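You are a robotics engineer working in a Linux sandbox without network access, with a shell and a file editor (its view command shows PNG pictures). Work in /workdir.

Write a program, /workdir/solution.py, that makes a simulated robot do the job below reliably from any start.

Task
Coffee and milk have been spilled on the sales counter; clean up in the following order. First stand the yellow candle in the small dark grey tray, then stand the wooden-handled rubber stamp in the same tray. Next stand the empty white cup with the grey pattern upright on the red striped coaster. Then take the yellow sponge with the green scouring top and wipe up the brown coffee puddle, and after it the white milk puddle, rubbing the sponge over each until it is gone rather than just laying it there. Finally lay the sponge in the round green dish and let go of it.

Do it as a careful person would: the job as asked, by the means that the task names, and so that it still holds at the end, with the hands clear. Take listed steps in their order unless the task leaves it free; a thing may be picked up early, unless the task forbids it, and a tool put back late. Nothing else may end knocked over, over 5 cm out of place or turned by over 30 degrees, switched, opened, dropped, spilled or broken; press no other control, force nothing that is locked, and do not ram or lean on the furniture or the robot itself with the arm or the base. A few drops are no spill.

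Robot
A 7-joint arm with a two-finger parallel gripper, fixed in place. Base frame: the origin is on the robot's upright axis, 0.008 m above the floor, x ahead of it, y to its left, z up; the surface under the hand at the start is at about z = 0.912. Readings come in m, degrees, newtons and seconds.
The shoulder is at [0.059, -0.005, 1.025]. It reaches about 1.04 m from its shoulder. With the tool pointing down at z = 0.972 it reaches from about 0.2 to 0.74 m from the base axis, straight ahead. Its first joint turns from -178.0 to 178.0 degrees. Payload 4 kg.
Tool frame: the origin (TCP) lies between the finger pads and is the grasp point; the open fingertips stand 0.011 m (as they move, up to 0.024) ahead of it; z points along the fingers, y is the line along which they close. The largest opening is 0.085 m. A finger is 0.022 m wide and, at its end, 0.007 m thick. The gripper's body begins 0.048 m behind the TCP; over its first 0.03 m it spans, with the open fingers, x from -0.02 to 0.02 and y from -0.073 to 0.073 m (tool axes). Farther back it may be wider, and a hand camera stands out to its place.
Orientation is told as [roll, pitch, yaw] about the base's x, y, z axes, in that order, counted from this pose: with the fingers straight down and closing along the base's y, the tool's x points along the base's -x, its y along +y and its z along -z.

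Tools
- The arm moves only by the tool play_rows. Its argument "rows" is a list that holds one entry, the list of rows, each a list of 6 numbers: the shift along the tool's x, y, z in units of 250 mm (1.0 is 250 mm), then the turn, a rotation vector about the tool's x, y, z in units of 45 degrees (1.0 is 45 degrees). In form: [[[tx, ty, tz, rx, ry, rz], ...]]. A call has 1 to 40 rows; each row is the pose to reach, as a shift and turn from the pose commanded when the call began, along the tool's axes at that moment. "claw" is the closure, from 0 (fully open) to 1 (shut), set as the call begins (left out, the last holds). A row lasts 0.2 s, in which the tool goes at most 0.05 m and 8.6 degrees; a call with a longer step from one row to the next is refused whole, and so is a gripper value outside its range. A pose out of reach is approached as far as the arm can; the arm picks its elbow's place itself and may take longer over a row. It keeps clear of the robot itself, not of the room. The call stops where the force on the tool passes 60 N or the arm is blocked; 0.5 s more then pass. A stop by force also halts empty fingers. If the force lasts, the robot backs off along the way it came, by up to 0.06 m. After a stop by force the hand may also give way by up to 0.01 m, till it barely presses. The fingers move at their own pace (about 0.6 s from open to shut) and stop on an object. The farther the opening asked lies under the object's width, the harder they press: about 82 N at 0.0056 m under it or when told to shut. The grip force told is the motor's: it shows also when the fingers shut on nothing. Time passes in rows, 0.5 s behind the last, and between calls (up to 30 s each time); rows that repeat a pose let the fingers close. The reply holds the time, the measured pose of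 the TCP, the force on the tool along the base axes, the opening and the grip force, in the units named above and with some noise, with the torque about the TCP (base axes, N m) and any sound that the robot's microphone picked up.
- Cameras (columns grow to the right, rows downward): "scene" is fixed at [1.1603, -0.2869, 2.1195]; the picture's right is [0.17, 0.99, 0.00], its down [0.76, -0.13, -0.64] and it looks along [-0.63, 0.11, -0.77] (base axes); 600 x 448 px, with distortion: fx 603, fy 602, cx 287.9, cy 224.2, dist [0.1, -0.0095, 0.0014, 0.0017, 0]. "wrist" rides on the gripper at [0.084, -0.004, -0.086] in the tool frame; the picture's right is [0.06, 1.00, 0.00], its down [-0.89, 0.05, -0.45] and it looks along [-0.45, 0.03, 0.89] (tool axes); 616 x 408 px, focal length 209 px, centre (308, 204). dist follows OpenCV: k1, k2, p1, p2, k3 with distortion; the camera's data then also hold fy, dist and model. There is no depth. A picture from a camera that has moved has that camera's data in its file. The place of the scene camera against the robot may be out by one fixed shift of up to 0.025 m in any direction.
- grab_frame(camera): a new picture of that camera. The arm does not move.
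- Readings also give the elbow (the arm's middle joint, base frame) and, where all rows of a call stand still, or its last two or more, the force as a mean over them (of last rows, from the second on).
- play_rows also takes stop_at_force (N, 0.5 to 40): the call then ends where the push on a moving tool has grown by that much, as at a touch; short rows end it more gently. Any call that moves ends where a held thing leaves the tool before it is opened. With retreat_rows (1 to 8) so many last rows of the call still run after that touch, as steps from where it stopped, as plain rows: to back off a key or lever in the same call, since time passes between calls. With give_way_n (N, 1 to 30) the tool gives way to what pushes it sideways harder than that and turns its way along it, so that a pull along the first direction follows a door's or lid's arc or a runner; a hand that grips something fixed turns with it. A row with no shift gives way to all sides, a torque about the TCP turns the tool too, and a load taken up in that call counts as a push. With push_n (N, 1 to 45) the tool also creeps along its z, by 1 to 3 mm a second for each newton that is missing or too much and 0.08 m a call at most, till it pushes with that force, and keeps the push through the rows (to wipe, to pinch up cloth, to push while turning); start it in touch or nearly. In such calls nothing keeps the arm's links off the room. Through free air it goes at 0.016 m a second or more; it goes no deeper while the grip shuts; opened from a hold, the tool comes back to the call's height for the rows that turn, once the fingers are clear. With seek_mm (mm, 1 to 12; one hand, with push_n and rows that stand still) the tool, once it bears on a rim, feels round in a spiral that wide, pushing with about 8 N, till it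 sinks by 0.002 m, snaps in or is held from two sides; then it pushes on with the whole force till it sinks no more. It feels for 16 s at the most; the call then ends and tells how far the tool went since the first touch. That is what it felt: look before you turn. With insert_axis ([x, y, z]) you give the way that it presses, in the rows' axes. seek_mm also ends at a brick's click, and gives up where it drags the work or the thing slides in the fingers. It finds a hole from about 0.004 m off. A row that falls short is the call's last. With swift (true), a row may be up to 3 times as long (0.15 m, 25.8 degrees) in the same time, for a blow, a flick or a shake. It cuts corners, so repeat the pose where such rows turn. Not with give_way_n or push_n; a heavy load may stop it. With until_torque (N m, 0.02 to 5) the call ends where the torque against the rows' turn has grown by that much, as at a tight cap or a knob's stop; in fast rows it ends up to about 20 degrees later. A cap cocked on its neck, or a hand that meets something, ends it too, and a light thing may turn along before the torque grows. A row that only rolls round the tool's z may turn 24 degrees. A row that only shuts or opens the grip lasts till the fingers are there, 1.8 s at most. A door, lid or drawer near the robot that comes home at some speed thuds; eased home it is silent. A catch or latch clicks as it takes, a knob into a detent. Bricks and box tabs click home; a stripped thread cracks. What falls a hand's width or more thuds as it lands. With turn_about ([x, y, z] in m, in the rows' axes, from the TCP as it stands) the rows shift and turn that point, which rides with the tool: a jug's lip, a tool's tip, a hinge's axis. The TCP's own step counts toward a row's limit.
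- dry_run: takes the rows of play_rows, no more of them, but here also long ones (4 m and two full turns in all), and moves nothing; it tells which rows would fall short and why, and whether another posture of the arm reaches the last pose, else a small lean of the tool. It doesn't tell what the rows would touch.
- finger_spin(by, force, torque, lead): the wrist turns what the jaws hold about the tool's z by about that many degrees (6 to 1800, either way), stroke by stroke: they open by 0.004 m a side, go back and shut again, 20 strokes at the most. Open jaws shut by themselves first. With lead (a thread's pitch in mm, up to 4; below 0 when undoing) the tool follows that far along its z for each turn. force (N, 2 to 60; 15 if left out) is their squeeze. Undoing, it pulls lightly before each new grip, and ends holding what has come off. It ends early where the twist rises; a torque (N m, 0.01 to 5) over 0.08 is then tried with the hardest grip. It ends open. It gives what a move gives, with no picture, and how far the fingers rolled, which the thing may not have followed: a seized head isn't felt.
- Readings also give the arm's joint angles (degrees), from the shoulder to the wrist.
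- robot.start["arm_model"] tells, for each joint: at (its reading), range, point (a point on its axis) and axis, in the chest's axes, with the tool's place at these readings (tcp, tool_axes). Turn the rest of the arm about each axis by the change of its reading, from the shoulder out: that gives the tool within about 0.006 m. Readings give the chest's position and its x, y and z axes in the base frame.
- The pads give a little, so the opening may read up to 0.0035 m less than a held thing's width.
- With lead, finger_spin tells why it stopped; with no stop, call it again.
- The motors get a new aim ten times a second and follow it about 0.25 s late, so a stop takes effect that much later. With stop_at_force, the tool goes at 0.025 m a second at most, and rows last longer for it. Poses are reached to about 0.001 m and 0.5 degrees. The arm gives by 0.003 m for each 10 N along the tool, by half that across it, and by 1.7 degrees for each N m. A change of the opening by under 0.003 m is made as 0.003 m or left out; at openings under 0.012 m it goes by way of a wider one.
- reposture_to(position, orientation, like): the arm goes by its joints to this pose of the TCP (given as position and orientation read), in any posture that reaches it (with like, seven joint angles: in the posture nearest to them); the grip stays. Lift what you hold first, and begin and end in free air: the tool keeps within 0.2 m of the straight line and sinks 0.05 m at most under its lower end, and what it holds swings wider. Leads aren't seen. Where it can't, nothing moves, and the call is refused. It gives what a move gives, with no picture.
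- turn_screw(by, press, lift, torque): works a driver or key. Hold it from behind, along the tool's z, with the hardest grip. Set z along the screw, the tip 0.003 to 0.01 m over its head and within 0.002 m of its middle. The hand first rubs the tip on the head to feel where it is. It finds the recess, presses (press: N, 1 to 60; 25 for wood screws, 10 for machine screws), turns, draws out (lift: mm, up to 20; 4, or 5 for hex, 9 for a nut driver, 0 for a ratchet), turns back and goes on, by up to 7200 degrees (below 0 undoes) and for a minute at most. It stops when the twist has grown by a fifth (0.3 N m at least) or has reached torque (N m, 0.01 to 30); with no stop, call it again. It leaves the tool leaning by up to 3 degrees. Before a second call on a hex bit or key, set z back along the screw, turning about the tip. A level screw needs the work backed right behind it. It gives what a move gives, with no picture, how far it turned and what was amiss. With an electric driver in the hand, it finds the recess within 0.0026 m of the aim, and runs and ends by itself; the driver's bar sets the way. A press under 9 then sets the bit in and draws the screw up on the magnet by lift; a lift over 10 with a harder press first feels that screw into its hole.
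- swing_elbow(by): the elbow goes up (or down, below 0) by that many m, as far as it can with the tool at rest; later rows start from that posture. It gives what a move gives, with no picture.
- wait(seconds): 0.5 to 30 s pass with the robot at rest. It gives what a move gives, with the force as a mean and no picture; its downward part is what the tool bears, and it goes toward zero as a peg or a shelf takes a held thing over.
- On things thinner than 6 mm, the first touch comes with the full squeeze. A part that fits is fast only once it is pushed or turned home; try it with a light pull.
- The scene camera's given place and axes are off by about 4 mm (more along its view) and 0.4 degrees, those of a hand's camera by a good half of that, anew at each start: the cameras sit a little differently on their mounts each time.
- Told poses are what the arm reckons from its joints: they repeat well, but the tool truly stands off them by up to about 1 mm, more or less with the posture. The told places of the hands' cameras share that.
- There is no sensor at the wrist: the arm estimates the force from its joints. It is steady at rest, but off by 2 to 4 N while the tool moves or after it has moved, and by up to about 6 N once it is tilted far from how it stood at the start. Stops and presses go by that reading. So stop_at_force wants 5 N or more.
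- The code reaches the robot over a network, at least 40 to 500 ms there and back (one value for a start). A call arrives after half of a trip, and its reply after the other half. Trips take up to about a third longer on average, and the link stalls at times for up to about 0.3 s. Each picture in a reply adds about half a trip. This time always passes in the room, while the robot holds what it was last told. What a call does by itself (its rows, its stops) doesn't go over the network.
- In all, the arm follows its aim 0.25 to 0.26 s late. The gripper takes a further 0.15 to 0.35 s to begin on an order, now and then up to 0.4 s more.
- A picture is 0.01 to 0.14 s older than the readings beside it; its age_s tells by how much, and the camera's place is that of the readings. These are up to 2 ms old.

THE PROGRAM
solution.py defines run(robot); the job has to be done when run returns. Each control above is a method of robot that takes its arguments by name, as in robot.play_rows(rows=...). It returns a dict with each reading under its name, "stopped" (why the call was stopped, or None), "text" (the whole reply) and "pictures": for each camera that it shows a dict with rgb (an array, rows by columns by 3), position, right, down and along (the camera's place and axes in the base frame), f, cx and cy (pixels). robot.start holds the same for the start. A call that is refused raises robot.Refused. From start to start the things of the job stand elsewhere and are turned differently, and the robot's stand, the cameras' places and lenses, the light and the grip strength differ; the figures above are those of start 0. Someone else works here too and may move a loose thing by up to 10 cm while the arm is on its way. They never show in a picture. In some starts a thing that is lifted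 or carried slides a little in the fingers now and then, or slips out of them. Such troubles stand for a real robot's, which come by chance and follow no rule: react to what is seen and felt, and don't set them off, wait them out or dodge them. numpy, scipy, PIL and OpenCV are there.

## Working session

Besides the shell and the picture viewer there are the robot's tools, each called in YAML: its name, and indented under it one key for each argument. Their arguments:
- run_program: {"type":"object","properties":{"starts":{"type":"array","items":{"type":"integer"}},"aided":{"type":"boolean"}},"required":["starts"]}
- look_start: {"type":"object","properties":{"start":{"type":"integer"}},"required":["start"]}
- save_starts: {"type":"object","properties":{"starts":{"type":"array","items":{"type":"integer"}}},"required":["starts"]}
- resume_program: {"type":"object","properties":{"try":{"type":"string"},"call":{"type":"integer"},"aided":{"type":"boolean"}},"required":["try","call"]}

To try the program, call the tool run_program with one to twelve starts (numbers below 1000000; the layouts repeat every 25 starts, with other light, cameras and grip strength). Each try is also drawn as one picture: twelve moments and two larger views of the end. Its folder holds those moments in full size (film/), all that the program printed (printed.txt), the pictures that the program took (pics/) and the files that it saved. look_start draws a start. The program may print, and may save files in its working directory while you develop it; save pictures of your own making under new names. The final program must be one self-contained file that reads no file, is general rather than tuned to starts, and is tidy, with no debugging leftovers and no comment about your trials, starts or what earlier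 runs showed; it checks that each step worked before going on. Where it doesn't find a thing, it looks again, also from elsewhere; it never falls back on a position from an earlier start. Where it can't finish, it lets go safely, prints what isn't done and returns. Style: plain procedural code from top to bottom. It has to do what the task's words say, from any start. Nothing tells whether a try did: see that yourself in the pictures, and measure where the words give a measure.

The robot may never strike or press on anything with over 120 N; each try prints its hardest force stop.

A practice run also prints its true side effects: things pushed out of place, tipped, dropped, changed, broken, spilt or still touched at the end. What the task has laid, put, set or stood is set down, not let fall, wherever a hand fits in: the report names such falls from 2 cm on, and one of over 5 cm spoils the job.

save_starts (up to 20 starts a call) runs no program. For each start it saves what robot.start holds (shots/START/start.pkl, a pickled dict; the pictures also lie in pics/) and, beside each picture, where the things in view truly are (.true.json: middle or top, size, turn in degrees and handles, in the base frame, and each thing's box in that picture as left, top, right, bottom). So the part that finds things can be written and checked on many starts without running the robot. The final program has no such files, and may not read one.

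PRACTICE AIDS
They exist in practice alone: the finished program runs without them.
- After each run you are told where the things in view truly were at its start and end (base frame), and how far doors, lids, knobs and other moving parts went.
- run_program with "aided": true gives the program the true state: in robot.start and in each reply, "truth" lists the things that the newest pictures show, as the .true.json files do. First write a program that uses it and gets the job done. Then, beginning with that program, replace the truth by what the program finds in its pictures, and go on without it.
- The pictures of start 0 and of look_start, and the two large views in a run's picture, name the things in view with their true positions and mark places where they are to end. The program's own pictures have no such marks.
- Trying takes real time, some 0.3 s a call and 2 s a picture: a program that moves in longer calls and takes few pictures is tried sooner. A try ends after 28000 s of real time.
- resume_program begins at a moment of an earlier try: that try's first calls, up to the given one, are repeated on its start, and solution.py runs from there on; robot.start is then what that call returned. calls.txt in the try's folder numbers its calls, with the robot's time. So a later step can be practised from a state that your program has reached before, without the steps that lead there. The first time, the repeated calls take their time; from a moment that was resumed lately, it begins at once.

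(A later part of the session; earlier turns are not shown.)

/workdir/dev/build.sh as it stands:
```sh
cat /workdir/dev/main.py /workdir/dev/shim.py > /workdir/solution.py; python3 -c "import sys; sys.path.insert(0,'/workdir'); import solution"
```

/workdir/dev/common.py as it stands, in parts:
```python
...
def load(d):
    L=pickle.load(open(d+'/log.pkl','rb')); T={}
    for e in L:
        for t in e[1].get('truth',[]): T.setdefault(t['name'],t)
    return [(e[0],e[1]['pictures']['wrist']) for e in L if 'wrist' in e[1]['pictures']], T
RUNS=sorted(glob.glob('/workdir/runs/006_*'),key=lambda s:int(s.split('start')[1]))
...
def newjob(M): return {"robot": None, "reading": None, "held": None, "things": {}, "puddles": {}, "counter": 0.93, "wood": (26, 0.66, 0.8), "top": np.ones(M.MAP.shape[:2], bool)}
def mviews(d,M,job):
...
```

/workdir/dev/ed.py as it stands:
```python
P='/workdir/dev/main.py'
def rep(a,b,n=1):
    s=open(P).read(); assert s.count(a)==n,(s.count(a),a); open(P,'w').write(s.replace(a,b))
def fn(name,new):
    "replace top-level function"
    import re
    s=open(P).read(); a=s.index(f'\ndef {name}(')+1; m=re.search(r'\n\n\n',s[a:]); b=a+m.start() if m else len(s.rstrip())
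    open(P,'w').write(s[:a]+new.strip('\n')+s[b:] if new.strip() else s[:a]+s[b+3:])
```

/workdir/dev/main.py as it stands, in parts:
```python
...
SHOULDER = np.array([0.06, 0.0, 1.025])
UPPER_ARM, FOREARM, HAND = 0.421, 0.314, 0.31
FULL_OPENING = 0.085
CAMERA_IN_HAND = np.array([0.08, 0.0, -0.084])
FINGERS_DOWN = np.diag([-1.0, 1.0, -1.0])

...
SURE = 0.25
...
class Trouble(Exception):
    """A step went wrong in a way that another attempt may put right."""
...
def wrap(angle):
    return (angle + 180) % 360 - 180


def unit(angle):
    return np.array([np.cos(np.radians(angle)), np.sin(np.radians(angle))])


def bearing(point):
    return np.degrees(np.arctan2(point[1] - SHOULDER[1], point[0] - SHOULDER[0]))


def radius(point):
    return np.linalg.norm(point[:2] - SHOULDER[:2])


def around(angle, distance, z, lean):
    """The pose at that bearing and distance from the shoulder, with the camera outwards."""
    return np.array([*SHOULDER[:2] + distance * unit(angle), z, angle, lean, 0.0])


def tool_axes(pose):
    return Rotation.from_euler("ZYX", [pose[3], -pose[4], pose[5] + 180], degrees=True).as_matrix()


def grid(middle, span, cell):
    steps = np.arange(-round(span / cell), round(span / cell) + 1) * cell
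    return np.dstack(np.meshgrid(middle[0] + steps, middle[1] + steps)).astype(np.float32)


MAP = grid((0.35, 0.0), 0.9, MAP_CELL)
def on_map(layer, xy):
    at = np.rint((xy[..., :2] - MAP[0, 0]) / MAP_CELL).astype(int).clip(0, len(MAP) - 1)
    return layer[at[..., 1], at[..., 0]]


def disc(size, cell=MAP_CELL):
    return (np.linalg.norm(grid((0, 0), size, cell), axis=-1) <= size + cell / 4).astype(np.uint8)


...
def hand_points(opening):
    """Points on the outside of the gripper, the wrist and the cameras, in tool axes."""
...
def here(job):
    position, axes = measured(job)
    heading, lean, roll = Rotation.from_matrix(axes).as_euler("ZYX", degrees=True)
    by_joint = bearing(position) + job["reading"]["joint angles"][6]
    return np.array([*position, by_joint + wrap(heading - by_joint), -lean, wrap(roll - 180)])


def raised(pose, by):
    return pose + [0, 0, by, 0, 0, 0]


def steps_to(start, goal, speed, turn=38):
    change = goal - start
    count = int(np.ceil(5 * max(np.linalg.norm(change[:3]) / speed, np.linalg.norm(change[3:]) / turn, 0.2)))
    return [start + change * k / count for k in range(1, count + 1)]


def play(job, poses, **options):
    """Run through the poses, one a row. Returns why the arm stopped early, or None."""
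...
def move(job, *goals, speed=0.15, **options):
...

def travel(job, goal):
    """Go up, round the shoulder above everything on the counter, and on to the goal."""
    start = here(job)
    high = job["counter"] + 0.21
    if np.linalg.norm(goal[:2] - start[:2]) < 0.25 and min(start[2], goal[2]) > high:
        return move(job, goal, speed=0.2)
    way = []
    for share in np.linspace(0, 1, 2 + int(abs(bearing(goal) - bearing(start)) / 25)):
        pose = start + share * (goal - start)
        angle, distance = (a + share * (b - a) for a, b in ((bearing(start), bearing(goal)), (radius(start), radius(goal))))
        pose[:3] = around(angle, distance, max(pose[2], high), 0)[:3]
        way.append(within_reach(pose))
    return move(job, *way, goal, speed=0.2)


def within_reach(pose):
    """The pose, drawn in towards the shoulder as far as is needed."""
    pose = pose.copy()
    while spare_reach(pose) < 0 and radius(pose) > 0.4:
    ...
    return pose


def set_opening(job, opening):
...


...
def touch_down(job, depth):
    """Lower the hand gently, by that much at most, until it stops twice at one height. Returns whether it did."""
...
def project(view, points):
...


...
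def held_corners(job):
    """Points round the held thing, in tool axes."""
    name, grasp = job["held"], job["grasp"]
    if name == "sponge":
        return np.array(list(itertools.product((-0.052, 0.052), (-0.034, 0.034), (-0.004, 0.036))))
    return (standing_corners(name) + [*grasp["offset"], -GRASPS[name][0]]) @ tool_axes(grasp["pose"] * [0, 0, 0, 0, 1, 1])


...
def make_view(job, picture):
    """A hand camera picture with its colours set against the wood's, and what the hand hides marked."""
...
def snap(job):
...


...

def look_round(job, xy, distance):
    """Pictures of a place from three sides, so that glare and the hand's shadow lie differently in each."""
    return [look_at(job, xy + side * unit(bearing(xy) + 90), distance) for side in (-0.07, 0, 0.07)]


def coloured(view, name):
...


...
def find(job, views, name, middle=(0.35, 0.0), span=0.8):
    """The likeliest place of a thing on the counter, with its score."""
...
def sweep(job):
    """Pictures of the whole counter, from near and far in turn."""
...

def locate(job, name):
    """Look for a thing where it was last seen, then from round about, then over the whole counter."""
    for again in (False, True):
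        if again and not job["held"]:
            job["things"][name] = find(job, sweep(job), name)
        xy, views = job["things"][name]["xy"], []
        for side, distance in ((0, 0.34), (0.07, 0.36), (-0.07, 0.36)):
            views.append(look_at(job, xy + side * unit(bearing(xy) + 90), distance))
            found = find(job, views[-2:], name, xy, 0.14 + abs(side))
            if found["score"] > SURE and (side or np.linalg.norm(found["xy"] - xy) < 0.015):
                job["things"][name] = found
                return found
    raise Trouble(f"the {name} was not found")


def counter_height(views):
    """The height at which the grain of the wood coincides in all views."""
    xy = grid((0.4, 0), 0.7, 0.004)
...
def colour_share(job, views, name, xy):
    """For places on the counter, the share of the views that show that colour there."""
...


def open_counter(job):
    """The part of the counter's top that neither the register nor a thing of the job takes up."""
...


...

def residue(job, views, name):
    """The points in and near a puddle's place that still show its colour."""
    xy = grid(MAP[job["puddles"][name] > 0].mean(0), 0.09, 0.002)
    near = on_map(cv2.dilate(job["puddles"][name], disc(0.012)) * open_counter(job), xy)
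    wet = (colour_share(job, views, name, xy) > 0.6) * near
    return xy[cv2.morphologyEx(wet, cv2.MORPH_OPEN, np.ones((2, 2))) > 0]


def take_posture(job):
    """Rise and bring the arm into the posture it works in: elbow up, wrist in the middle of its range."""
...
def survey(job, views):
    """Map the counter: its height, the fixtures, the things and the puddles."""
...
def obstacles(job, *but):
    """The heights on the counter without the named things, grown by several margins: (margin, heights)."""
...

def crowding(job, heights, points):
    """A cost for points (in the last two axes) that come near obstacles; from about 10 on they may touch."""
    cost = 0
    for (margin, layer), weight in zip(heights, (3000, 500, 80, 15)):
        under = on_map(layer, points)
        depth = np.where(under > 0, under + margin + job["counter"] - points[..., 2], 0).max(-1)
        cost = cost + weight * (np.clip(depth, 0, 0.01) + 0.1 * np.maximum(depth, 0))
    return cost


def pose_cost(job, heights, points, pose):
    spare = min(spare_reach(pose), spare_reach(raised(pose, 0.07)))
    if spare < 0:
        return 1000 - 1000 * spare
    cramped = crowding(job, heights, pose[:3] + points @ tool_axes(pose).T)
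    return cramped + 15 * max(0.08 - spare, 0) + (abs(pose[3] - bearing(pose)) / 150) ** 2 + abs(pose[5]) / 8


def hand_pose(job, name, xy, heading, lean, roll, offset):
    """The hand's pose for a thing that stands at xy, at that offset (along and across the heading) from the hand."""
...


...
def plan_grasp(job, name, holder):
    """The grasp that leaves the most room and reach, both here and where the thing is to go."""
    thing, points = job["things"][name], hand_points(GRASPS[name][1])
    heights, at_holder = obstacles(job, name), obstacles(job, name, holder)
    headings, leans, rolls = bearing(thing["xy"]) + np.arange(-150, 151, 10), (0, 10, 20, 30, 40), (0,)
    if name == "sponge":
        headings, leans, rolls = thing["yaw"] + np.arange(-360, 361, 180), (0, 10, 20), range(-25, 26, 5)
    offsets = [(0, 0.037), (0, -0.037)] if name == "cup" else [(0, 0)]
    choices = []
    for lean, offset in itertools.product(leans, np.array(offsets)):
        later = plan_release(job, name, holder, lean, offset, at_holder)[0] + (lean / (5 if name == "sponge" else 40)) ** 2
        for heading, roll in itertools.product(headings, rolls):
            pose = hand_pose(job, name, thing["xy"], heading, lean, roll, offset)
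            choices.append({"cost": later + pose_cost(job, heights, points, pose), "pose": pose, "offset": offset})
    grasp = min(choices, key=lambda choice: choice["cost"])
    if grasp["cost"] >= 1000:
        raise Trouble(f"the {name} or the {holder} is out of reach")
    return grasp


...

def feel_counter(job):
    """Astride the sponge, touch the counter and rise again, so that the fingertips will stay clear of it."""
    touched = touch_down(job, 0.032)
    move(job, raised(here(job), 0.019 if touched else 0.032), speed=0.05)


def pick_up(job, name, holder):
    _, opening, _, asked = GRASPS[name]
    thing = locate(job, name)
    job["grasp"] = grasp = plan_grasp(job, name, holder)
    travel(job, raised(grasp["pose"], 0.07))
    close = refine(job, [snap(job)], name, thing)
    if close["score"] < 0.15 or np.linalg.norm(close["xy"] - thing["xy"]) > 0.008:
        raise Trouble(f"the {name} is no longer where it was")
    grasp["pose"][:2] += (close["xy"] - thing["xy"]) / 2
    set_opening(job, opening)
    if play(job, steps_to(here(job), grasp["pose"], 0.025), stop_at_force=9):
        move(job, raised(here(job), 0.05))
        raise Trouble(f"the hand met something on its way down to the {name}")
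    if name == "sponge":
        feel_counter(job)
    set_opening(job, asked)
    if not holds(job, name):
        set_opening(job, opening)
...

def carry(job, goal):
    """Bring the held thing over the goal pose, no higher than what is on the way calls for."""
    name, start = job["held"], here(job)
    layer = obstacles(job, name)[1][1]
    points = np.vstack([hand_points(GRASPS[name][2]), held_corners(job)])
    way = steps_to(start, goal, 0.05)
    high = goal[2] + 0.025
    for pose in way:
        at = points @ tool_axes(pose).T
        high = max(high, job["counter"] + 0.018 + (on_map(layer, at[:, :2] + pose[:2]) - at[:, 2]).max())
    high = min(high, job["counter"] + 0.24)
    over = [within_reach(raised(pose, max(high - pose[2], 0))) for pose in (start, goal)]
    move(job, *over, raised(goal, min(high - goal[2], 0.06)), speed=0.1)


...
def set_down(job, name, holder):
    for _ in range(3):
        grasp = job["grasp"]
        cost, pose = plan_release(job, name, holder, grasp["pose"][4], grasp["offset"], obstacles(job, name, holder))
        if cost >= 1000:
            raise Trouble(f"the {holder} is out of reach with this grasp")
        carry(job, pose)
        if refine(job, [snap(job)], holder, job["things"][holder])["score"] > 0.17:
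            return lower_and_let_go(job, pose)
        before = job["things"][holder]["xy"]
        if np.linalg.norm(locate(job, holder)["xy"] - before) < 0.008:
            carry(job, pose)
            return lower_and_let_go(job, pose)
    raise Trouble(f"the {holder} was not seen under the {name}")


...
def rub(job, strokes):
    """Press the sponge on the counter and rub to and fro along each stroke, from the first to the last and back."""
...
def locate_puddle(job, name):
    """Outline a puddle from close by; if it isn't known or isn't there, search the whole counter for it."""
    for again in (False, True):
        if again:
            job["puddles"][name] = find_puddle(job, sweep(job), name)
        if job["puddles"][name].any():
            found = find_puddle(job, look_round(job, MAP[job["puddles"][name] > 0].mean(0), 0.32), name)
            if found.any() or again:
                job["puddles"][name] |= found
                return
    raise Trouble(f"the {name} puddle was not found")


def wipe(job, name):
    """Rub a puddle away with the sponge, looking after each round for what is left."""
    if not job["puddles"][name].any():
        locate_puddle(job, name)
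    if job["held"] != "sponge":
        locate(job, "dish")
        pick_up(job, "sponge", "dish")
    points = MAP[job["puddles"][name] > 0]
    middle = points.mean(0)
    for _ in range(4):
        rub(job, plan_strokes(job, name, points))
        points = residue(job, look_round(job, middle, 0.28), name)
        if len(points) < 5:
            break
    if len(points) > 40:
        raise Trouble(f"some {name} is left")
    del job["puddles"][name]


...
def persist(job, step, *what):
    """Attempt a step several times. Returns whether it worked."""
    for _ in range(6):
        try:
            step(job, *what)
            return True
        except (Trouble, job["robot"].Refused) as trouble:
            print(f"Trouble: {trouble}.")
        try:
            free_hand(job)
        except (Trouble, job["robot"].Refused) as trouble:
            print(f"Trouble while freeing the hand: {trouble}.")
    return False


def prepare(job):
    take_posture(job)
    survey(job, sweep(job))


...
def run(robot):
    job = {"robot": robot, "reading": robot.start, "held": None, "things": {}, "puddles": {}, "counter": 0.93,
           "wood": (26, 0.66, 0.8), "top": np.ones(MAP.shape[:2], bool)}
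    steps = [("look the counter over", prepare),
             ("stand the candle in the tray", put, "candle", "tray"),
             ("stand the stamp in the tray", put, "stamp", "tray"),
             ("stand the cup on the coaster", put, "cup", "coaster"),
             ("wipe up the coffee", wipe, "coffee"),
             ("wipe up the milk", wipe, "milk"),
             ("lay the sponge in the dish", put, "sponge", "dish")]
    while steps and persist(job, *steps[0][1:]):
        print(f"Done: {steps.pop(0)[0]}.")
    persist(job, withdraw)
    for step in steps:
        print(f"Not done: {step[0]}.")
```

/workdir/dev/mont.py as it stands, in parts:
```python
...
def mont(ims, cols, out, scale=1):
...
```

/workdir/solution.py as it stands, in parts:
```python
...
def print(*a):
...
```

View /workdir/runs/011_start1/film.png

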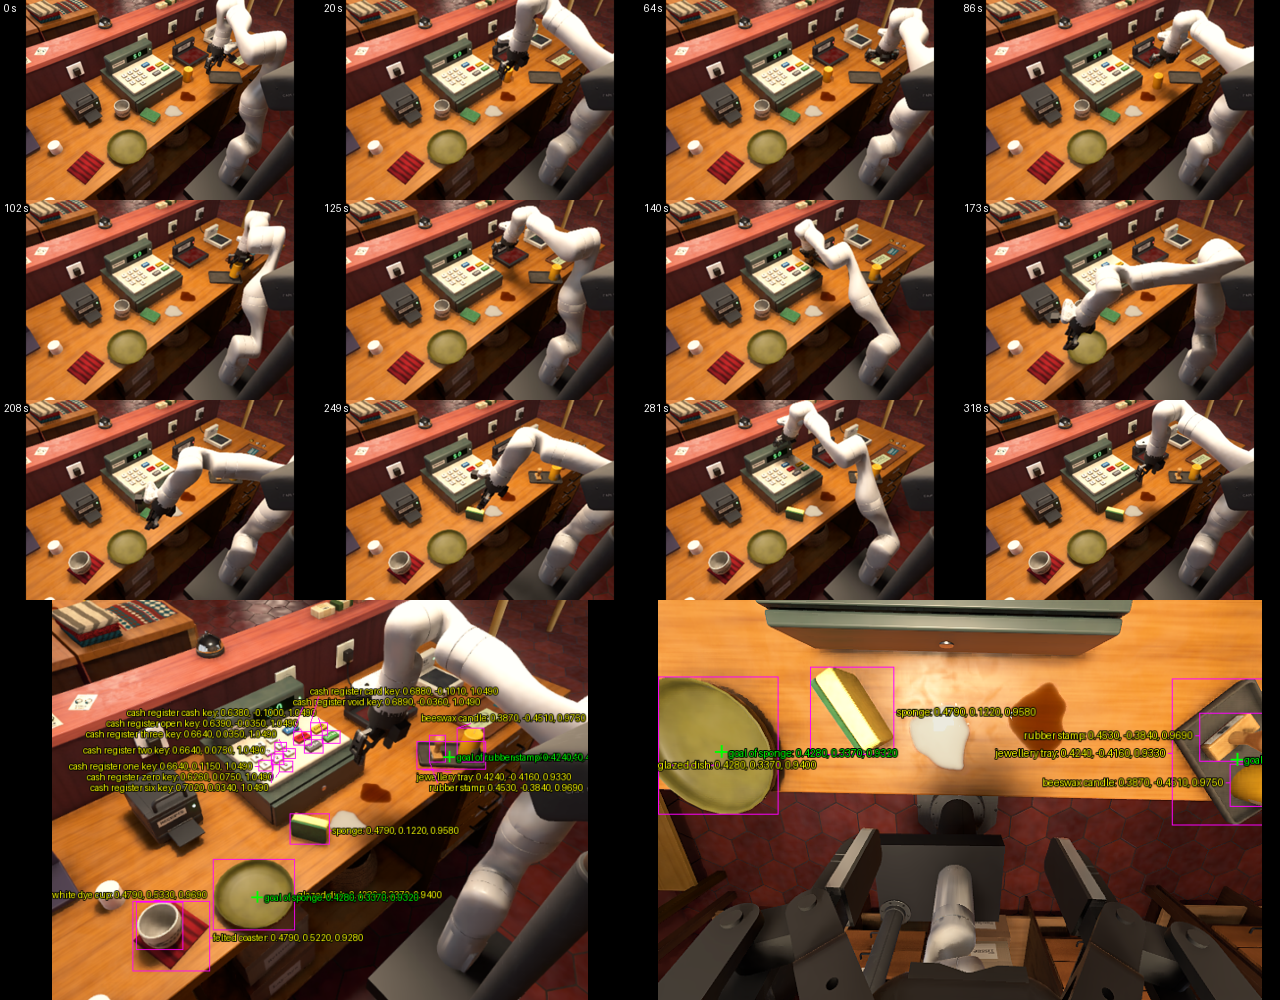

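```bash
cd /workdir/dev; cat > t10.py <<'E'
from common import *
import main as M
d='/workdir/runs/011_start17'
job=newjob(M); V=[v for v in mviews(d,M,job) if v['call'] in (121,123,125,139,141,143)]
ims=[]
for v in V[:3]:
    im=v['rgb'][...,::-1].copy(); m=M.coloured(v,'coffee').astype(np.uint8); 
    c=M.project(v,[.475,-.015,.925]); cv2.circle(im,tuple(int(x) for x in c),40,(0,255,0),1); ims.append(im[:280,100:520])
for v in V[:3]:
    im=v['rgb'][...,::-1].copy(); m=M.coloured(v,'coffee')>0; im[m]=(255,0,0); ims.append(im[:280,100:520])
    c=M.project(v,[.48,-.0,.925]).astype(int); print(v['tone'][c[1],c[0]])
mont(ims,3,'a.png')
E
python3 t10.py; tail -n 30 ../runs/011_start1/trace.txt | cut -c1-140 | head -14;  grep -m1 -B8 "no longer" ../runs/011_start1/trace.txt | cut -c1-150; ls -l --time-style=full-iso ../runs/011_start*/film.png ../solution.py
```

```text
[80.40811     0.7323268   0.45344734]
[5.346039   1.1226032  0.33029133]
[-2.348648    1.1731871   0.25609884]
146 play {} t288.6 [0.342,0.252,1.135] [-2,24,-136] F[1.8,-2.7,-0.3] w0.0816 g0.0  
PRINT Trouble: the arm stopped: it fell short of its aim.
147 play {claw=0.040} t290.0 [0.342,0.253,1.135] [-2,24,-136] F[1.9,-2.7,-0.2] w0.0816 g0.1  
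148 play {} t290.7 [0.342,0.253,1.135] [-2,24,-136] F[1.8,-2.7,-0.2] w0.0816 g0.1  
149 play {} t291.5 [0.347,0.265,1.148] [0,24,-137] F[2.1,-1.7,0.9] w0.0816 g0.0  
150 grab {camera=wrist}
   find dish -> {xy=[0.428, 0.338] yaw=0.000 scale=1.000 score=0.543}
151 play {} t296.1 [0.782,-0.052,1.124] [-2,32,178] F[-30.8,12.0,13.2] w0.0845 g16.9  
PRINT Trouble: the arm stopped: it fell short of its aim.
152 play {claw=0.006} t297.4 [0.782,-0.052,1.124] [-2,32,178] F[-30.8,12.0,12.7] w0.0845 g16.3  
153 play {} t298.2 [0.782,-0.052,1.124] [-2,32,178] F[-30.8,12.0,12.8] w0.0845 g16.4  
154 play {} t302.2 [0.395,0.277,1.112] [4,25,-140] F[3.5,-2.2,1.9] w0.0853 g0.0  
PRINT Trouble: the arm stopped: it fell short of its aim.
155 play {claw=0.000} t303.5 [0.395,0.277,1.112] [4,25,-140] F[3.6,-2.3,1.9] w0.0853 g0.0  
   find tray -> {xy=[0.422, -0.42] yaw=45.000 scale=0.960 score=0.600}
27 play {} t70.7 [0.465,-0.183,1.142] [0,26,156] F[-1.0,-0.1,-0.2] w0.0853 g0.1  
28 grab {camera=wrist}
   find candle -> {xy=[0.574, -0.233] yaw=0.000 scale=1.000 score=0.586}
   plan_grasp candle tray -> {cost=0.428 pose=[0.574, -0.233, 0.991, -84.349, 10.0, 0.0] offset=[0.0, 0.0]}
29 play {} t74.7 [0.574,-0.232,1.061] [0,10,96] F[-1.5,-1.1,-0.8] w0.0853 g0.0  
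30 grab {camera=wrist}
   refine candle -> {xy=[0.569, -0.228] yaw=0.000 scale=1.000 score=0.000}
PRINT Trouble: the candle is no longer where it was.
-rw-r--r-- 1 agent agent 1762025 1970-01-01 00:00:00.000000000 +0000 ../runs/011_start0/film.png
-rw-r--r-- 1 agent agent 1686381 1970-01-01 00:00:00.000000000 +0000 ../runs/011_start1/film.png
-rw-r--r-- 1 agent agent 1689524 1970-01-01 00:00:00.000000000 +0000 ../runs/011_start17/film.png
-rw-r--r-- 1 agent agent   42123 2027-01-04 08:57:53.117546735 +0000 ../solution.py
```

View /workdir/dev/a.png

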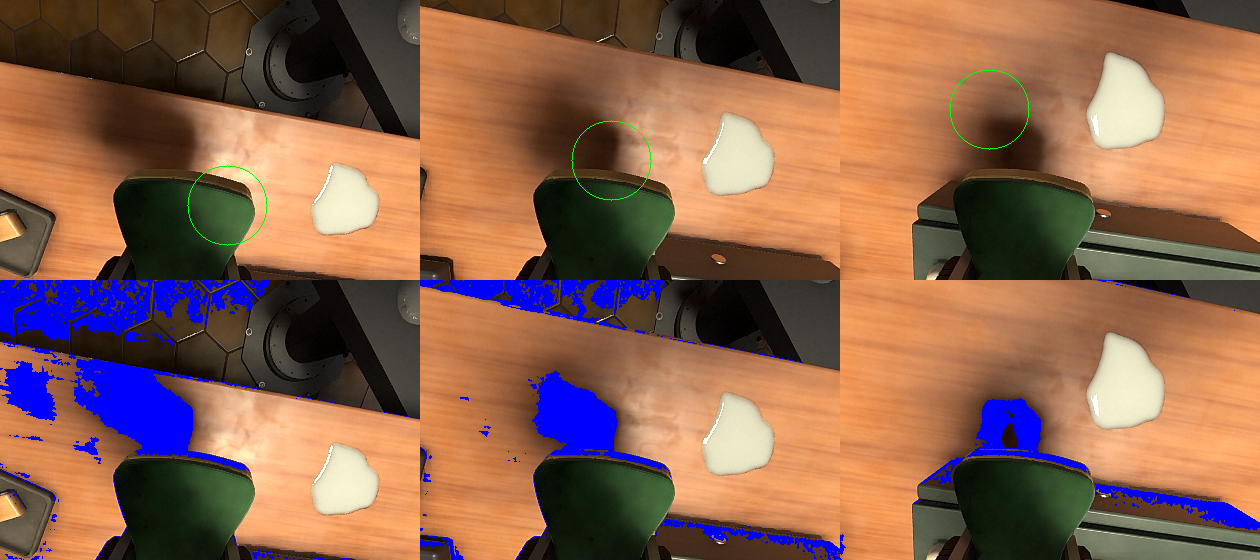

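```bash
cd /workdir/dev; cat > t10.py <<'E'
from common import *
import main as M, json
d='/workdir/runs/011_start1'
job=newjob(M); ims=[]
for i,(n,k,r) in enumerate(pickle.load(open(d+'/rec.pkl','rb'))[:45]):
    if 'position' in r: job['reading']=r
    if n=='grab_frame':
        v=M.make_view(job,r['pictures']['wrist'])
        if i>25:
            c=M.project(v,[.58,-.235,.924+.089]).astype(int).clip(0,407); print(i,np.round(job['wood'],2),v['tone'][c[1],c[0]].round(2))
            if i in(28,30): ims.append(r['pictures']['wrist']['rgb'][...,::-1].copy())
mont(ims,3,'a.png',.7)
for s in range(25):
    T={t['name']:t for f in ('scene','wrist') for t in (lambda j: j if isinstance(j,list) else j.get('things',j))(json.load(open(f'../shots/{s}/pics/000_{f}.true.json')))}
    try:
        a=np.array(T['cash register zero key']['centre'][:2]); b=np.array(T['cash register cash key']['centre'][:2]); 
        ang=np.degrees(np.arctan2(*(b-a)[::-1])+np.pi/2-np.arctan2(.014,.175)); sp=T['sponge']; c=np.array(sp['centre'][:2])
        print(s,'inward',round(ang),'depth',round((c-a)@M.unit(ang),3),'across',round((c-a)@M.unit(ang+90),3),'bearing-inward',round(M.bearing(c)-ang),'r',round(M.radius(c),2),sp.get('size'), sp if s==0 else '')
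    except KeyError as e: print(s,e)
for d in RUNS:
    job=pickle.load(open(d+'/job.pkl','rb')); s=job['things']['sponge']; F=M.MAP[job['fixtures']==np.float32(.092)]
    print(d[-8:],round(M.wrap(2*(s['yaw']-job['inward']))/2),np.linalg.norm(F-s['xy'],axis=1).min().round(3))
E
python3 t10.py
```

```text
26 [28.37  0.75  0.99] [31.62  0.56  1.01]
28 [27.76  0.78  0.89] [25.63  0.6   1.12]
30 [27.41  0.76  0.94] [-0.42  0.85  1.02]
34 [28.94  0.75  1.  ] [-1.89  1.05  0.91]
36 [27.83  0.78  0.92] [1.83 0.88 1.09]
38 [27.16  0.8   0.74] [-0.19  0.97  1.08]
40 [28.2   0.75  0.94] [4.83 0.67 1.06]
0 'cash register cash key'
1 inward -1 depth -0.132 across 0.065 bearing-inward 19 r 0.46 None 
2 'cash register cash key'
3 inward -4 depth -0.172 across 0.121 bearing-inward 33 r 0.4 None 
4 inward -3 depth -0.181 across 0.062 bearing-inward 30 r 0.4 None 
5 inward 4 depth -0.139 across 0.049 bearing-inward 8 r 0.5 None 
6 'cash register cash key'
7 inward -40 depth -0.18 across 0.048 bearing-inward 22 r 0.42 None 
8 inward -7 depth -0.21 across 0.071 bearing-inward 22 r 0.37 None 
9 inward -2 depth -0.231 across 0.073 bearing-inward 34 r 0.34 None 
10 inward -1 depth -0.19 across 0.072 bearing-inward 27 r 0.34 None 
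11 'cash register zero key'
12 inward -2 depth -0.218 across 0.117 bearing-inward 41 r 0.39 None 
13 'cash register cash key'
14 inward -4 depth -0.145 across 0.088 bearing-inward 23 r 0.34 None 
15 inward 2 depth -0.229 across 0.086 bearing-inward 36 r 0.31 None 
16 inward -39 depth -0.129 across 0.051 bearing-inward 13 r 0.45 None 
17 inward 40 depth -0.188 across 0.104 bearing-inward 6 r 0.27 None 
18 inward -45 depth -0.181 across 0.077 bearing-inward 31 r 0.37 None 
19 'cash register cash key'
20 'cash register cash key'
21 inward -3 depth -0.169 across 0.054 bearing-inward 28 r 0.39 None 
22 inward -41 depth -0.21 across 0.077 bearing-inward 30 r 0.37 None 
23 inward -3 depth -0.207 across 0.079 bearing-inward 29 r 0.4 None 
24 inward -7 depth -0.189 across 0.07 bearing-inward 32 r 0.35 None 
6_start0 84 0.074
6_start1 17 0.067
6_start2 84 0.129
6_start5 -88 0.077
_start13 86 0.12
_start17 46 0.119
_start18 -39 0.112
_start21 3 0.102
_start23 88 0.142
_start24 -84 0.122
```

View /workdir/dev/a.png

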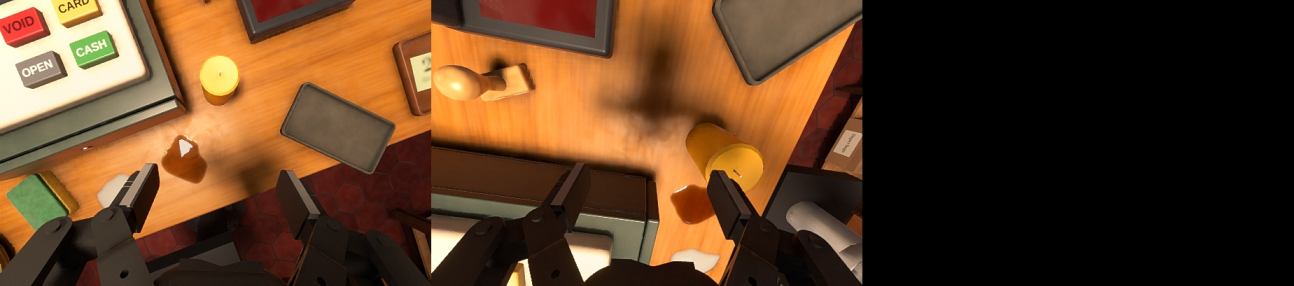

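```bash
cd /workdir/dev; python3 - <<'E'
from ed import *
fn('travel','''
def travel(job, goal):
    """Go up, round the shoulder above everything on the counter, and on to the goal."""
    start, way = here(job), []
    for share in np.linspace(0, 1, 2 + int(abs(bearing(goal) - bearing(start)) / 25)):
        pose = start + share * (goal - start)
        angle, distance = (f(start) + share * (f(goal) - f(start)) for f in (bearing, radius))
        pose[:2] = SHOULDER[:2] + distance * unit(angle)
        way.append(pose)
    high = max(job["counter"] + 0.17, clear_height(job, way))
    move(job, *[within_reach(raised(pose, max(high - pose[2], 0))) for pose in way], goal, speed=0.2)
''')
fn('look_at','''
def look_at(job, xy, side=0.0):
    """Take a picture of a place on the counter, from that far to one side, keeping whatever is held level."""
    if job["held"]:
        pose, in_view = here(job) * [1, 1, 1, 1, 1, 0], np.array([-0.01, side, 0.29])
    else:
        pose = around(bearing(xy), 0, 0, np.interp(radius(xy), (0.3, 0.45, 0.8), (10, 22, 35)))
        in_view = np.array([-0.07, side, 0.335])
    pose[:3] = [*xy, job["counter"]] - tool_axes(pose) @ (CAMERA_IN_HAND + in_view)
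    pose = within_reach(pose)
    pose[2] = max(pose[2], clear_height(job, [pose]))
    travel(job, within_reach(pose))
    return snap(job)
''')
fn('look_round','''
def look_round(job, xy):
    """Pictures of a place from three sides, so that glare and the hand's shadow lie differently in each."""
    return [look_at(job, xy, side) for side in (-0.12, 0, 0.12)]
''')
fn('locate','''
def locate(job, name):
    """Look for a thing where it was last seen, then from either side, then over the whole counter."""
    xy = job["things"][name]["xy"]
    for again in (False, True):
        if again and not job["held"]:
            guess = find(job, sweep(job), name)
            xy = guess["xy"] if guess["score"] > SURE / 2 else xy
        views = []
        for side in (0, 0.07, -0.07):
            views.append(look_at(job, xy, side * (1 + again)))
            found = find(job, views[-2:], name, xy, 0.14 + abs(side))
            if found["score"] > SURE and (side or np.linalg.norm(found["xy"] - xy) < 0.015):
                job["things"][name] = found
                return found
    raise Trouble(f"the {name} was not found")
''')
rep('''def crowding(''','''def clear_height(job, way):
    """The lowest height at which the hand, and what it holds, passes over everything along that way."""
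    layer = obstacles(job, job["held"])[1][1]
    points = np.vstack([hand_points(job["reading"]["grip_width"])] + ([held_corners(job)] if job["held"] else []))
    high = 0
    for pose in way[:1] + [pose for start, goal in zip(way, way[1:]) for pose in steps_to(start, goal, 0.05)]:
        at = points @ tool_axes(pose).T
        high = max(high, (on_map(layer, at[:, :2] + pose[:2]) - at[:, 2]).max())
    return job["counter"] + high + 0.02


def crowding(''')
fn('carry','''
def carry(job, goal):
    """Bring the held thing over the goal pose, no higher than what is on the way calls for."""
    start = here(job)
    middle = (start + goal) / 2
    middle[:2] += max(0.3 - radius(middle), 0) * unit(bearing(middle))
    high = np.clip(clear_height(job, [start, middle, goal]), goal[2] + 0.025, job["counter"] + 0.24)
    over = [within_reach(raised(pose, max(high - pose[2], 0))) for pose in (start, middle, goal)]
    move(job, *over, raised(goal, min(high - goal[2], 0.06)), speed=0.1)
''')
rep(' + abs(pose[5]) / 8\n',' + (pose[5] / 5) ** 2\n')
rep('''(0, 10, 20), range(-25, 26, 5)''','''(0, 10, 20, 30), range(-10, 11, 5)''')
rep('''(lean / (5 if name == "sponge" else 40)) ** 2''','''(lean / (10 if name == "sponge" else 40)) ** 2''')
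rep('''            pose = hand_pose(job, name, thing["xy"], heading, lean, roll, offset)
''','''            pose = hand_pose(job, name, thing["xy"], heading, lean, roll, offset + (0, 0.0004 * roll))
''')
fn('feel_counter','')
rep('''    if name == "sponge":
        feel_counter(job)
''','')
rep('''def prepare(job):
    take_posture(job)
    survey(job, sweep(job))
''','''def feel_counter(job):
    """Measure the counter's height by touching it with the fingertips where there is most room."""
    heights, points = obstacles(job), hand_points(0.03)
    room = cv2.distanceTransform((open_counter(job) & (heights[0][1] == 0)).astype(np.uint8), cv2.DIST_L2, 3)
    handy = (np.abs(np.linalg.norm(MAP - SHOULDER[:2], axis=-1) - 0.47) < 0.15) & (np.linalg.norm(MAP - job["register"], axis=-1) < 0.5)
    xy = MAP.reshape(-1, 2)[(room * handy).argmax()]
    poses = [np.array([*xy, job["counter"] + TIPS, bearing(xy) + turn, 0, 0]) for turn in range(-150, 151, 30)]
    pose = min(poses, key=lambda pose: pose_cost(job, heights, points, pose))
    set_opening(job, 0.03)
    travel(job, raised(pose, 0.1))
    touched = not play(job, steps_to(here(job), raised(pose, 0.01), 0.025), stop_at_force=9) and touch_down(job, 0.024)
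    height = here(job)[2] - TIPS
    move(job, raised(pose, 0.1))
    if not touched:
        raise Trouble("the counter was not felt where it was seen")
    job["counter"] = height


def prepare(job):
    take_posture(job)
    survey(job, sweep(job))
    feel_counter(job)
''')
rep('''FULL_OPENING = 0.085
''','''FULL_OPENING = 0.085
TIPS = 0.023  # how far the nearly shut fingertips stand ahead of the TCP
''')
rep('''"top": np.ones(MAP.shape[:2], bool)}''','''"top": np.ones(MAP.shape[:2], bool), "fixtures": np.zeros(MAP.shape[:2], np.float32)}''')
rep('''.mean(0), 0.32), name)''','''.mean(0)), name)''')
rep('''look_round(job, middle, 0.28)''','''look_round(job, middle)''')
fn('residue','''
def residue(job, views, name):
    """The points in and near a puddle's place that still show its colour, from wherever they are seen."""
    xy = grid(MAP[job["puddles"][name] > 0].mean(0), 0.09, 0.002)
    near = on_map(cv2.dilate(job["puddles"][name], disc(0.012)) * open_counter(job), xy)
    wet = (colour_share(job, views, name, xy) > 0.85) * near
    return xy[cv2.morphologyEx(wet, cv2.MORPH_OPEN, np.ones((2, 2))) > 0]
''')
rep('''    for _ in range(4):
        rub(''','''    for _ in range(3):
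        rub(''')
rep('''    for _ in range(6):
        try:''','''    for _ in range(3):
        try:''')
rep('''    if not job["puddles"][name].any():
        locate_puddle(job, name)
    if job["held"] != "sponge":
''','''    if job["held"] != "sponge":
''')
rep('''             ("wipe up the coffee", wipe''','''             ("find the coffee", locate_puddle, "coffee"),
             ("find the milk", locate_puddle, "milk"),
             ("wipe up the coffee", wipe''')
E
sh build.sh; python3 - <<'E'
import sys; sys.path.insert(0,'/workdir/dev')
from common import *
import main as M
for d in RUNS:
    job=pickle.load(open(d+'/job.pkl','rb')); job['puddles']={}
    g=M.plan_grasp(job,'sponge','dish'); print(d[-8:],round(g['cost'],1),(g['pose'][:2]-job['things']['sponge']['xy']).round(3),g['pose'][3:].round(),round(job['inward']))
E
```

```text
6_start0 2.7 [-0.001  0.001] [43.  0. -5.] -40
6_start1 4.2 [0. 0.] [16. 20.  0.] -2
6_start2 0.2 [0. 0.] [38.  0.  0.] -45
6_start5 5.8 [-0.004 -0.   ] [ 94.   0. -10.] 3
_start13 0.2 [0. 0.] [82.  0.  0.] -4
_start17 0.1 [0. 0.] [87.  0.  0.] 40
_start18 0.5 [0. 0.] [96.  0.  0.] -45
_start21 8.2 [ 0.    -0.002] [0. 0. 5.] -3
_start23 0.2 [0. 0.] [86.  0.  0.] -3
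_start24 0.2 [0. 0.] [90.  0.  0.] -6
```

run_program:
  starts: [0,1,16]

```text
start 0: the program ran to its end; ended at 471 s after 183 calls; force stops 0; side effects: none; picture: runs/012_start0/film.png
truly, at the start (base frame, m): beeswax candle middle [-0.011, -0.56, 0.957], turned 170.0 degrees; jewellery tray middle [0.076, -0.614, 0.919], turned -115.0 degrees; rubber stamp middle [0.176, -0.433, 0.951], turned -62.0 degrees; white dye cup middle [0.557, -0.108, 0.95], turned 135.0 degrees; felted coaster middle [0.597, 0.233, 0.915], turned 134.0 degrees; sponge middle [0.433, -0.098, 0.928]; glazed dish middle [0.525, 0.062, 0.927], turned 123.0 degrees; cash register zero key middle [0.474, -0.264, 1.035], slid to -0.0 (shut 0.0, open 0.006); cash register two key middle [0.503, -0.288, 1.035], slid to -0.0 (shut 0.0, open 0.006); cash register one key middle [0.529, -0.257, 1.035], slid to -0.0 (shut 0.0, open 0.006); cash register three key middle [0.478, -0.319, 1.035], slid to -0.0 (shut 0.0, open 0.006); cash register open key middle [0.415, -0.357, 1.035], slid to -0.0 (shut 0.0, open 0.006); cash register five key middle [0.533, -0.312, 1.035], slid to -0.0 (shut 0.0, open 0.006); cash register four key middle [0.558, -0.282, 1.035], slid to -0.0 (shut 0.0, open 0.006); cash register six key middle [0.507, -0.343, 1.035], slid to -0.0 (shut 0.0, open 0.006); cash register void key middle [0.453, -0.389, 1.035], slid to -0.0 (shut 0.0, open 0.006)
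truly, at the end (base frame, m): beeswax candle middle [0.056, -0.654, 0.962], turned -158.0 degrees; jewellery tray middle [0.076, -0.614, 0.919], turned -115.0 degrees; rubber stamp middle [0.088, -0.588, 0.956], turned -119.0 degrees; white dye cup middle [0.599, 0.238, 0.956], turned -151.0 degrees; felted coaster middle [0.597, 0.233, 0.915], turned 134.0 degrees; sponge middle [0.525, 0.062, 0.932]; glazed dish middle [0.525, 0.062, 0.927], turned 123.0 degrees; cash register zero key middle [0.474, -0.264, 1.035], slid to -0.0 (shut 0.0, open 0.006); cash register one key middle [0.529, -0.257, 1.035], slid to -0.0 (shut 0.0, open 0.006); cash register two key middle [0.503, -0.288, 1.035], slid to -0.0 (shut 0.0, open 0.006); cash register four key middle [0.558, -0.282, 1.035], slid to -0.0 (shut 0.0, open 0.006); cash register three key middle [0.478, -0.319, 1.035], slid to -0.0 (shut 0.0, open 0.006); cash register five key middle [0.533, -0.312, 1.035], slid to -0.0 (shut 0.0, open 0.006); cash register seven key middle [0.587, -0.306, 1.035], slid to -0.0 (shut 0.0, open 0.006); spare till roll middle [0.742, 0.147, 0.937], turned 122.0 degrees; cash register six key middle [0.507, -0.343, 1.035], slid to -0.0 (shut 0.0, open 0.006)
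truly, parts that move: cash register zero key slides from 0 (shut) to 6 (open) mm: -0 at the start, -0 to -0 on the way, -0 at the end; cash register two key slides from 0 (shut) to 6 (open) mm: -0 at the start, -0 to -0 on the way, -0 at the end; cash register one key slides from 0 (shut) to 6 (open) mm: -0 at the start, -0 to -0 on the way, -0 at the end; cash register three key slides from 0 (shut) to 6 (open) mm: -0 at the start, -0 to -0 on the way, -0 at the end; cash register open key slides from 0 (shut) to 6 (open) mm: -0 at the start, -0 to -0 on the way, -0 at the end; cash register five key slides from 0 (shut) to 6 (open) mm: -0 at the start, -0 to -0 on the way, -0 at the end; cash register four key slides from 0 (shut) to 6 (open) mm: -0 at the start, -0 to -0 on the way, -0 at the end; cash register six key slides from 0 (shut) to 6 (open) mm: -0 at the start, -0 to -0 on the way, -0 at the end
Done: look the counter over.
Done: stand the candle in the tray.
Done: stand the stamp in the tray.
Done: stand the cup on the coaster.
Done: find the coffee.
Done: find the milk.
Done: wipe up the coffee.
Done: wipe up the milk.
Done: lay the sponge in the dish.

start 1: the program ran to its end; ended at 123 s after 58 calls; force stops 0; side effects: counter sponge was laid on the spill, not wiped over it; picture: runs/012_start1/film.png
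truly, at the start (base frame, m): beeswax candle middle [0.572, -0.231, 0.97], turned -50.0 degrees; jewellery tray middle [0.424, -0.416, 0.933], turned 44.0 degrees; rubber stamp middle [0.76, -0.268, 0.964], turned -159.0 degrees; white dye cup middle [0.613, 0.23, 0.963], turned -157.0 degrees; felted coaster middle [0.479, 0.522, 0.928], turned -166.0 degrees; sponge middle [0.495, 0.141, 0.941]; glazed dish middle [0.428, 0.337, 0.94], turned -156.0 degrees; cash register cash key middle [0.638, -0.1, 1.049], slid to -0.0 (shut 0.0, open 0.006); cash register open key middle [0.639, -0.035, 1.049], slid to -0.0 (shut 0.0, open 0.006); cash register card key middle [0.688, -0.1, 1.049], slid to -0.0 (shut 0.0, open 0.006); cash register void key middle [0.689, -0.035, 1.049], slid to -0.0 (shut 0.0, open 0.006); cash register three key middle [0.663, 0.035, 1.049], slid to -0.0 (shut 0.0, open 0.006); cash register zero key middle [0.626, 0.075, 1.049], slid to -0.0 (shut 0.0, open 0.006); cash register add key middle [0.739, -0.036, 1.049], slid to -0.0 (shut 0.0, open 0.006); cash drawer middle [0.681, 0.005, 0.961], slid to 0.0 (shut 0.0, open 0.2); cash register six key middle [0.701, 0.034, 1.049], slid to -0.0 (shut 0.0, open 0.006)
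truly, at the end (base frame, m): beeswax candle middle [0.525, -0.273, 0.97], turned -55.0 degrees; jewellery tray middle [0.424, -0.416, 0.933], turned 44.0 degrees; rubber stamp middle [0.76, -0.268, 0.964], turned -159.0 degrees; white dye cup middle [0.613, 0.23, 0.963], turned -157.0 degrees; felted coaster middle [0.479, 0.522, 0.928], turned -166.0 degrees; sponge middle [0.495, 0.141, 0.941]; glazed dish middle [0.428, 0.337, 0.94], turned -156.0 degrees; cash register cash key middle [0.638, -0.1, 1.049], slid to -0.0 (shut 0.0, open 0.006); cash register open key middle [0.639, -0.035, 1.049], slid to -0.0 (shut 0.0, open 0.006); cash register card key middle [0.688, -0.1, 1.049], slid to -0.0 (shut 0.0, open 0.006); cash register void key middle [0.689, -0.035, 1.049], slid to -0.0 (shut 0.0, open 0.006); cash register zero key middle [0.626, 0.075, 1.049], slid to -0.0 (shut 0.0, open 0.006); cash register three key middle [0.663, 0.035, 1.049], slid to -0.0 (shut 0.0, open 0.006); cash register two key middle [0.664, 0.075, 1.049], slid to -0.0 (shut 0.0, open 0.006); cash register six key middle [0.701, 0.034, 1.049], slid to -0.0 (shut 0.0, open 0.006); cash register add key middle [0.739, -0.036, 1.049], slid to -0.0 (shut 0.0, open 0.006)
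truly, parts that move: cash register cash key slides from 0 (shut) to 6 (open) mm: -0 at the start, -0 to -0 on the way, -0 at the end; cash register open key slides from 0 (shut) to 6 (open) mm: -0 at the start, -0 to -0 on the way, -0 at the end; cash register card key slides from 0 (shut) to 6 (open) mm: -0 at the start, -0 to -0 on the way, -0 at the end; cash register void key slides from 0 (shut) to 6 (open) mm: -0 at the start, -0 to -0 on the way, -0 at the end; cash register three key slides from 0 (shut) to 6 (open) mm: -0 at the start, -0 to -0 on the way, -0 at the end; cash register zero key slides from 0 (shut) to 6 (open) mm: -0 at the start, -0 to -0 on the way, -0 at the end; cash register add key slides from 0 (shut) to 6 (open) mm: -0 at the start, -0 to -0 on the way, -0 at the end; cash drawer slides from 0 (shut) to 200 (open) mm: 0 at the start, 0 to 0 on the way, 0 at the end
Done: look the counter over.
Trouble: the candle is no longer where it was.
Trouble: the candle is no longer where it was.
Trouble: the candle is no longer where it was.
Not done: stand the candle in the tray.
Not done: stand the stamp in the tray.
Not done: stand the cup on the coaster.
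Not done: find the coffee.
Not done: find the milk.
Not done: wipe up the coffee.
Not done: wipe up the milk.
Not done: lay the sponge in the dish.

start 16: the program ran to its end; ended at 283 s after 140 calls; force stops 0; side effects: counter sponge was laid on the spill, not wiped over it; picture: runs/012_start16/film.png
truly, at the start (base frame, m): beeswax candle middle [0.264, -0.479, 0.973], turned 116.0 degrees; jewellery tray middle [0.128, -0.623, 0.937], turned -61.0 degrees; rubber stamp middle [0.326, -0.538, 0.967], turned 147.0 degrees; white dye cup middle [0.622, -0.171, 0.966], turned 132.0 degrees; felted coaster middle [0.732, 0.125, 0.931], turned -118.0 degrees; sponge middle [0.469, -0.198, 0.945]; glazed dish middle [0.598, 0.003, 0.944], turned 159.0 degrees; cash register open key middle [0.481, -0.413, 1.052], slid to -0.0 (shut 0.0, open 0.006); cash register cash key middle [0.44, -0.463, 1.052], slid to -0.0 (shut 0.0, open 0.006); cash register zero key middle [0.538, -0.318, 1.052], slid to -0.0 (shut 0.0, open 0.006); cash register three key middle [0.543, -0.373, 1.052], slid to -0.0 (shut 0.0, open 0.006); cash register two key middle [0.568, -0.341, 1.052], slid to -0.0 (shut 0.0, open 0.006); cash register void key middle [0.52, -0.444, 1.052], slid to -0.0 (shut 0.0, open 0.006); cash register card key middle [0.48, -0.495, 1.052], slid to -0.0 (shut 0.0, open 0.006); cash register one key middle [0.593, -0.31, 1.052], slid to -0.0 (shut 0.0, open 0.006); cash register six key middle [0.573, -0.396, 1.052], slid to -0.0 (shut 0.0, open 0.006)
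truly, at the end (base frame, m): beeswax candle middle [0.104, -0.577, 0.979], turned 57.0 degrees; jewellery tray middle [0.128, -0.623, 0.937], turned -61.0 degrees; rubber stamp middle [0.148, -0.657, 0.973], turned 178.0 degrees; white dye cup middle [0.739, 0.133, 0.972], turned -178.0 degrees; felted coaster middle [0.734, 0.124, 0.931], turned -118.0 degrees; sponge middle [0.469, -0.198, 0.945]; glazed dish middle [0.598, 0.003, 0.944], turned 159.0 degrees; cash register zero key middle [0.538, -0.318, 1.052], slid to -0.0 (shut 0.0, open 0.006); cash register one key middle [0.593, -0.31, 1.052], slid to -0.0 (shut 0.0, open 0.006); cash register two key middle [0.568, -0.341, 1.052], slid to -0.0 (shut 0.0, open 0.006); cash register three key middle [0.543, -0.373, 1.052], slid to -0.0 (shut 0.0, open 0.006); cash register open key middle [0.481, -0.413, 1.052], slid to -0.0 (shut 0.0, open 0.006); cash register four key middle [0.623, -0.334, 1.052], slid to -0.0 (shut 0.0, open 0.006); cash register five key middle [0.598, -0.365, 1.052], slid to -0.0 (shut 0.0, open 0.006); cash register six key middle [0.573, -0.396, 1.052], slid to -0.0 (shut 0.0, open 0.006); cash register cash key middle [0.44, -0.463, 1.052], slid to -0.0 (shut 0.0, open 0.006)
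truly, parts that move: cash register open key slides from 0 (shut) to 6 (open) mm: -0 at the start, -0 to -0 on the way, -0 at the end; cash register cash key slides from 0 (shut) to 6 (open) mm: -0 at the start, -0 to -0 on the way, -0 at the end; cash register zero key slides from 0 (shut) to 6 (open) mm: -0 at the start, -0 to -0 on the way, -0 at the end; cash register three key slides from 0 (shut) to 6 (open) mm: -0 at the start, -0 to -0 on the way, -0 at the end; cash register two key slides from 0 (shut) to 6 (open) mm: -0 at the start, -0 to -0 on the way, -0 at the end; cash register void key slides from 0 (shut) to 6 (open) mm: -0 at the start, -0 to -0 on the way, -0 at the end; cash register card key slides from 0 (shut) to 6 (open) mm: -0 at the start, -0 to -0 on the way, -0 at the end; cash register one key slides from 0 (shut) to 6 (open) mm: -0 at the start, -0 to -0 on the way, -0 at the end
Done: look the counter over.
Done: stand the candle in the tray.
Done: stand the stamp in the tray.
Done: stand the cup on the coaster.
Done: find the coffee.
Done: find the milk.
Trouble: the hand met something on its way down to the sponge.
Trouble: the hand met something on its way down to the sponge.
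Trouble: the hand met something on its way down to the sponge.
Not done: wipe up the coffee.
Not done: wipe up the milk.
Not done: lay the sponge in the dish.
```

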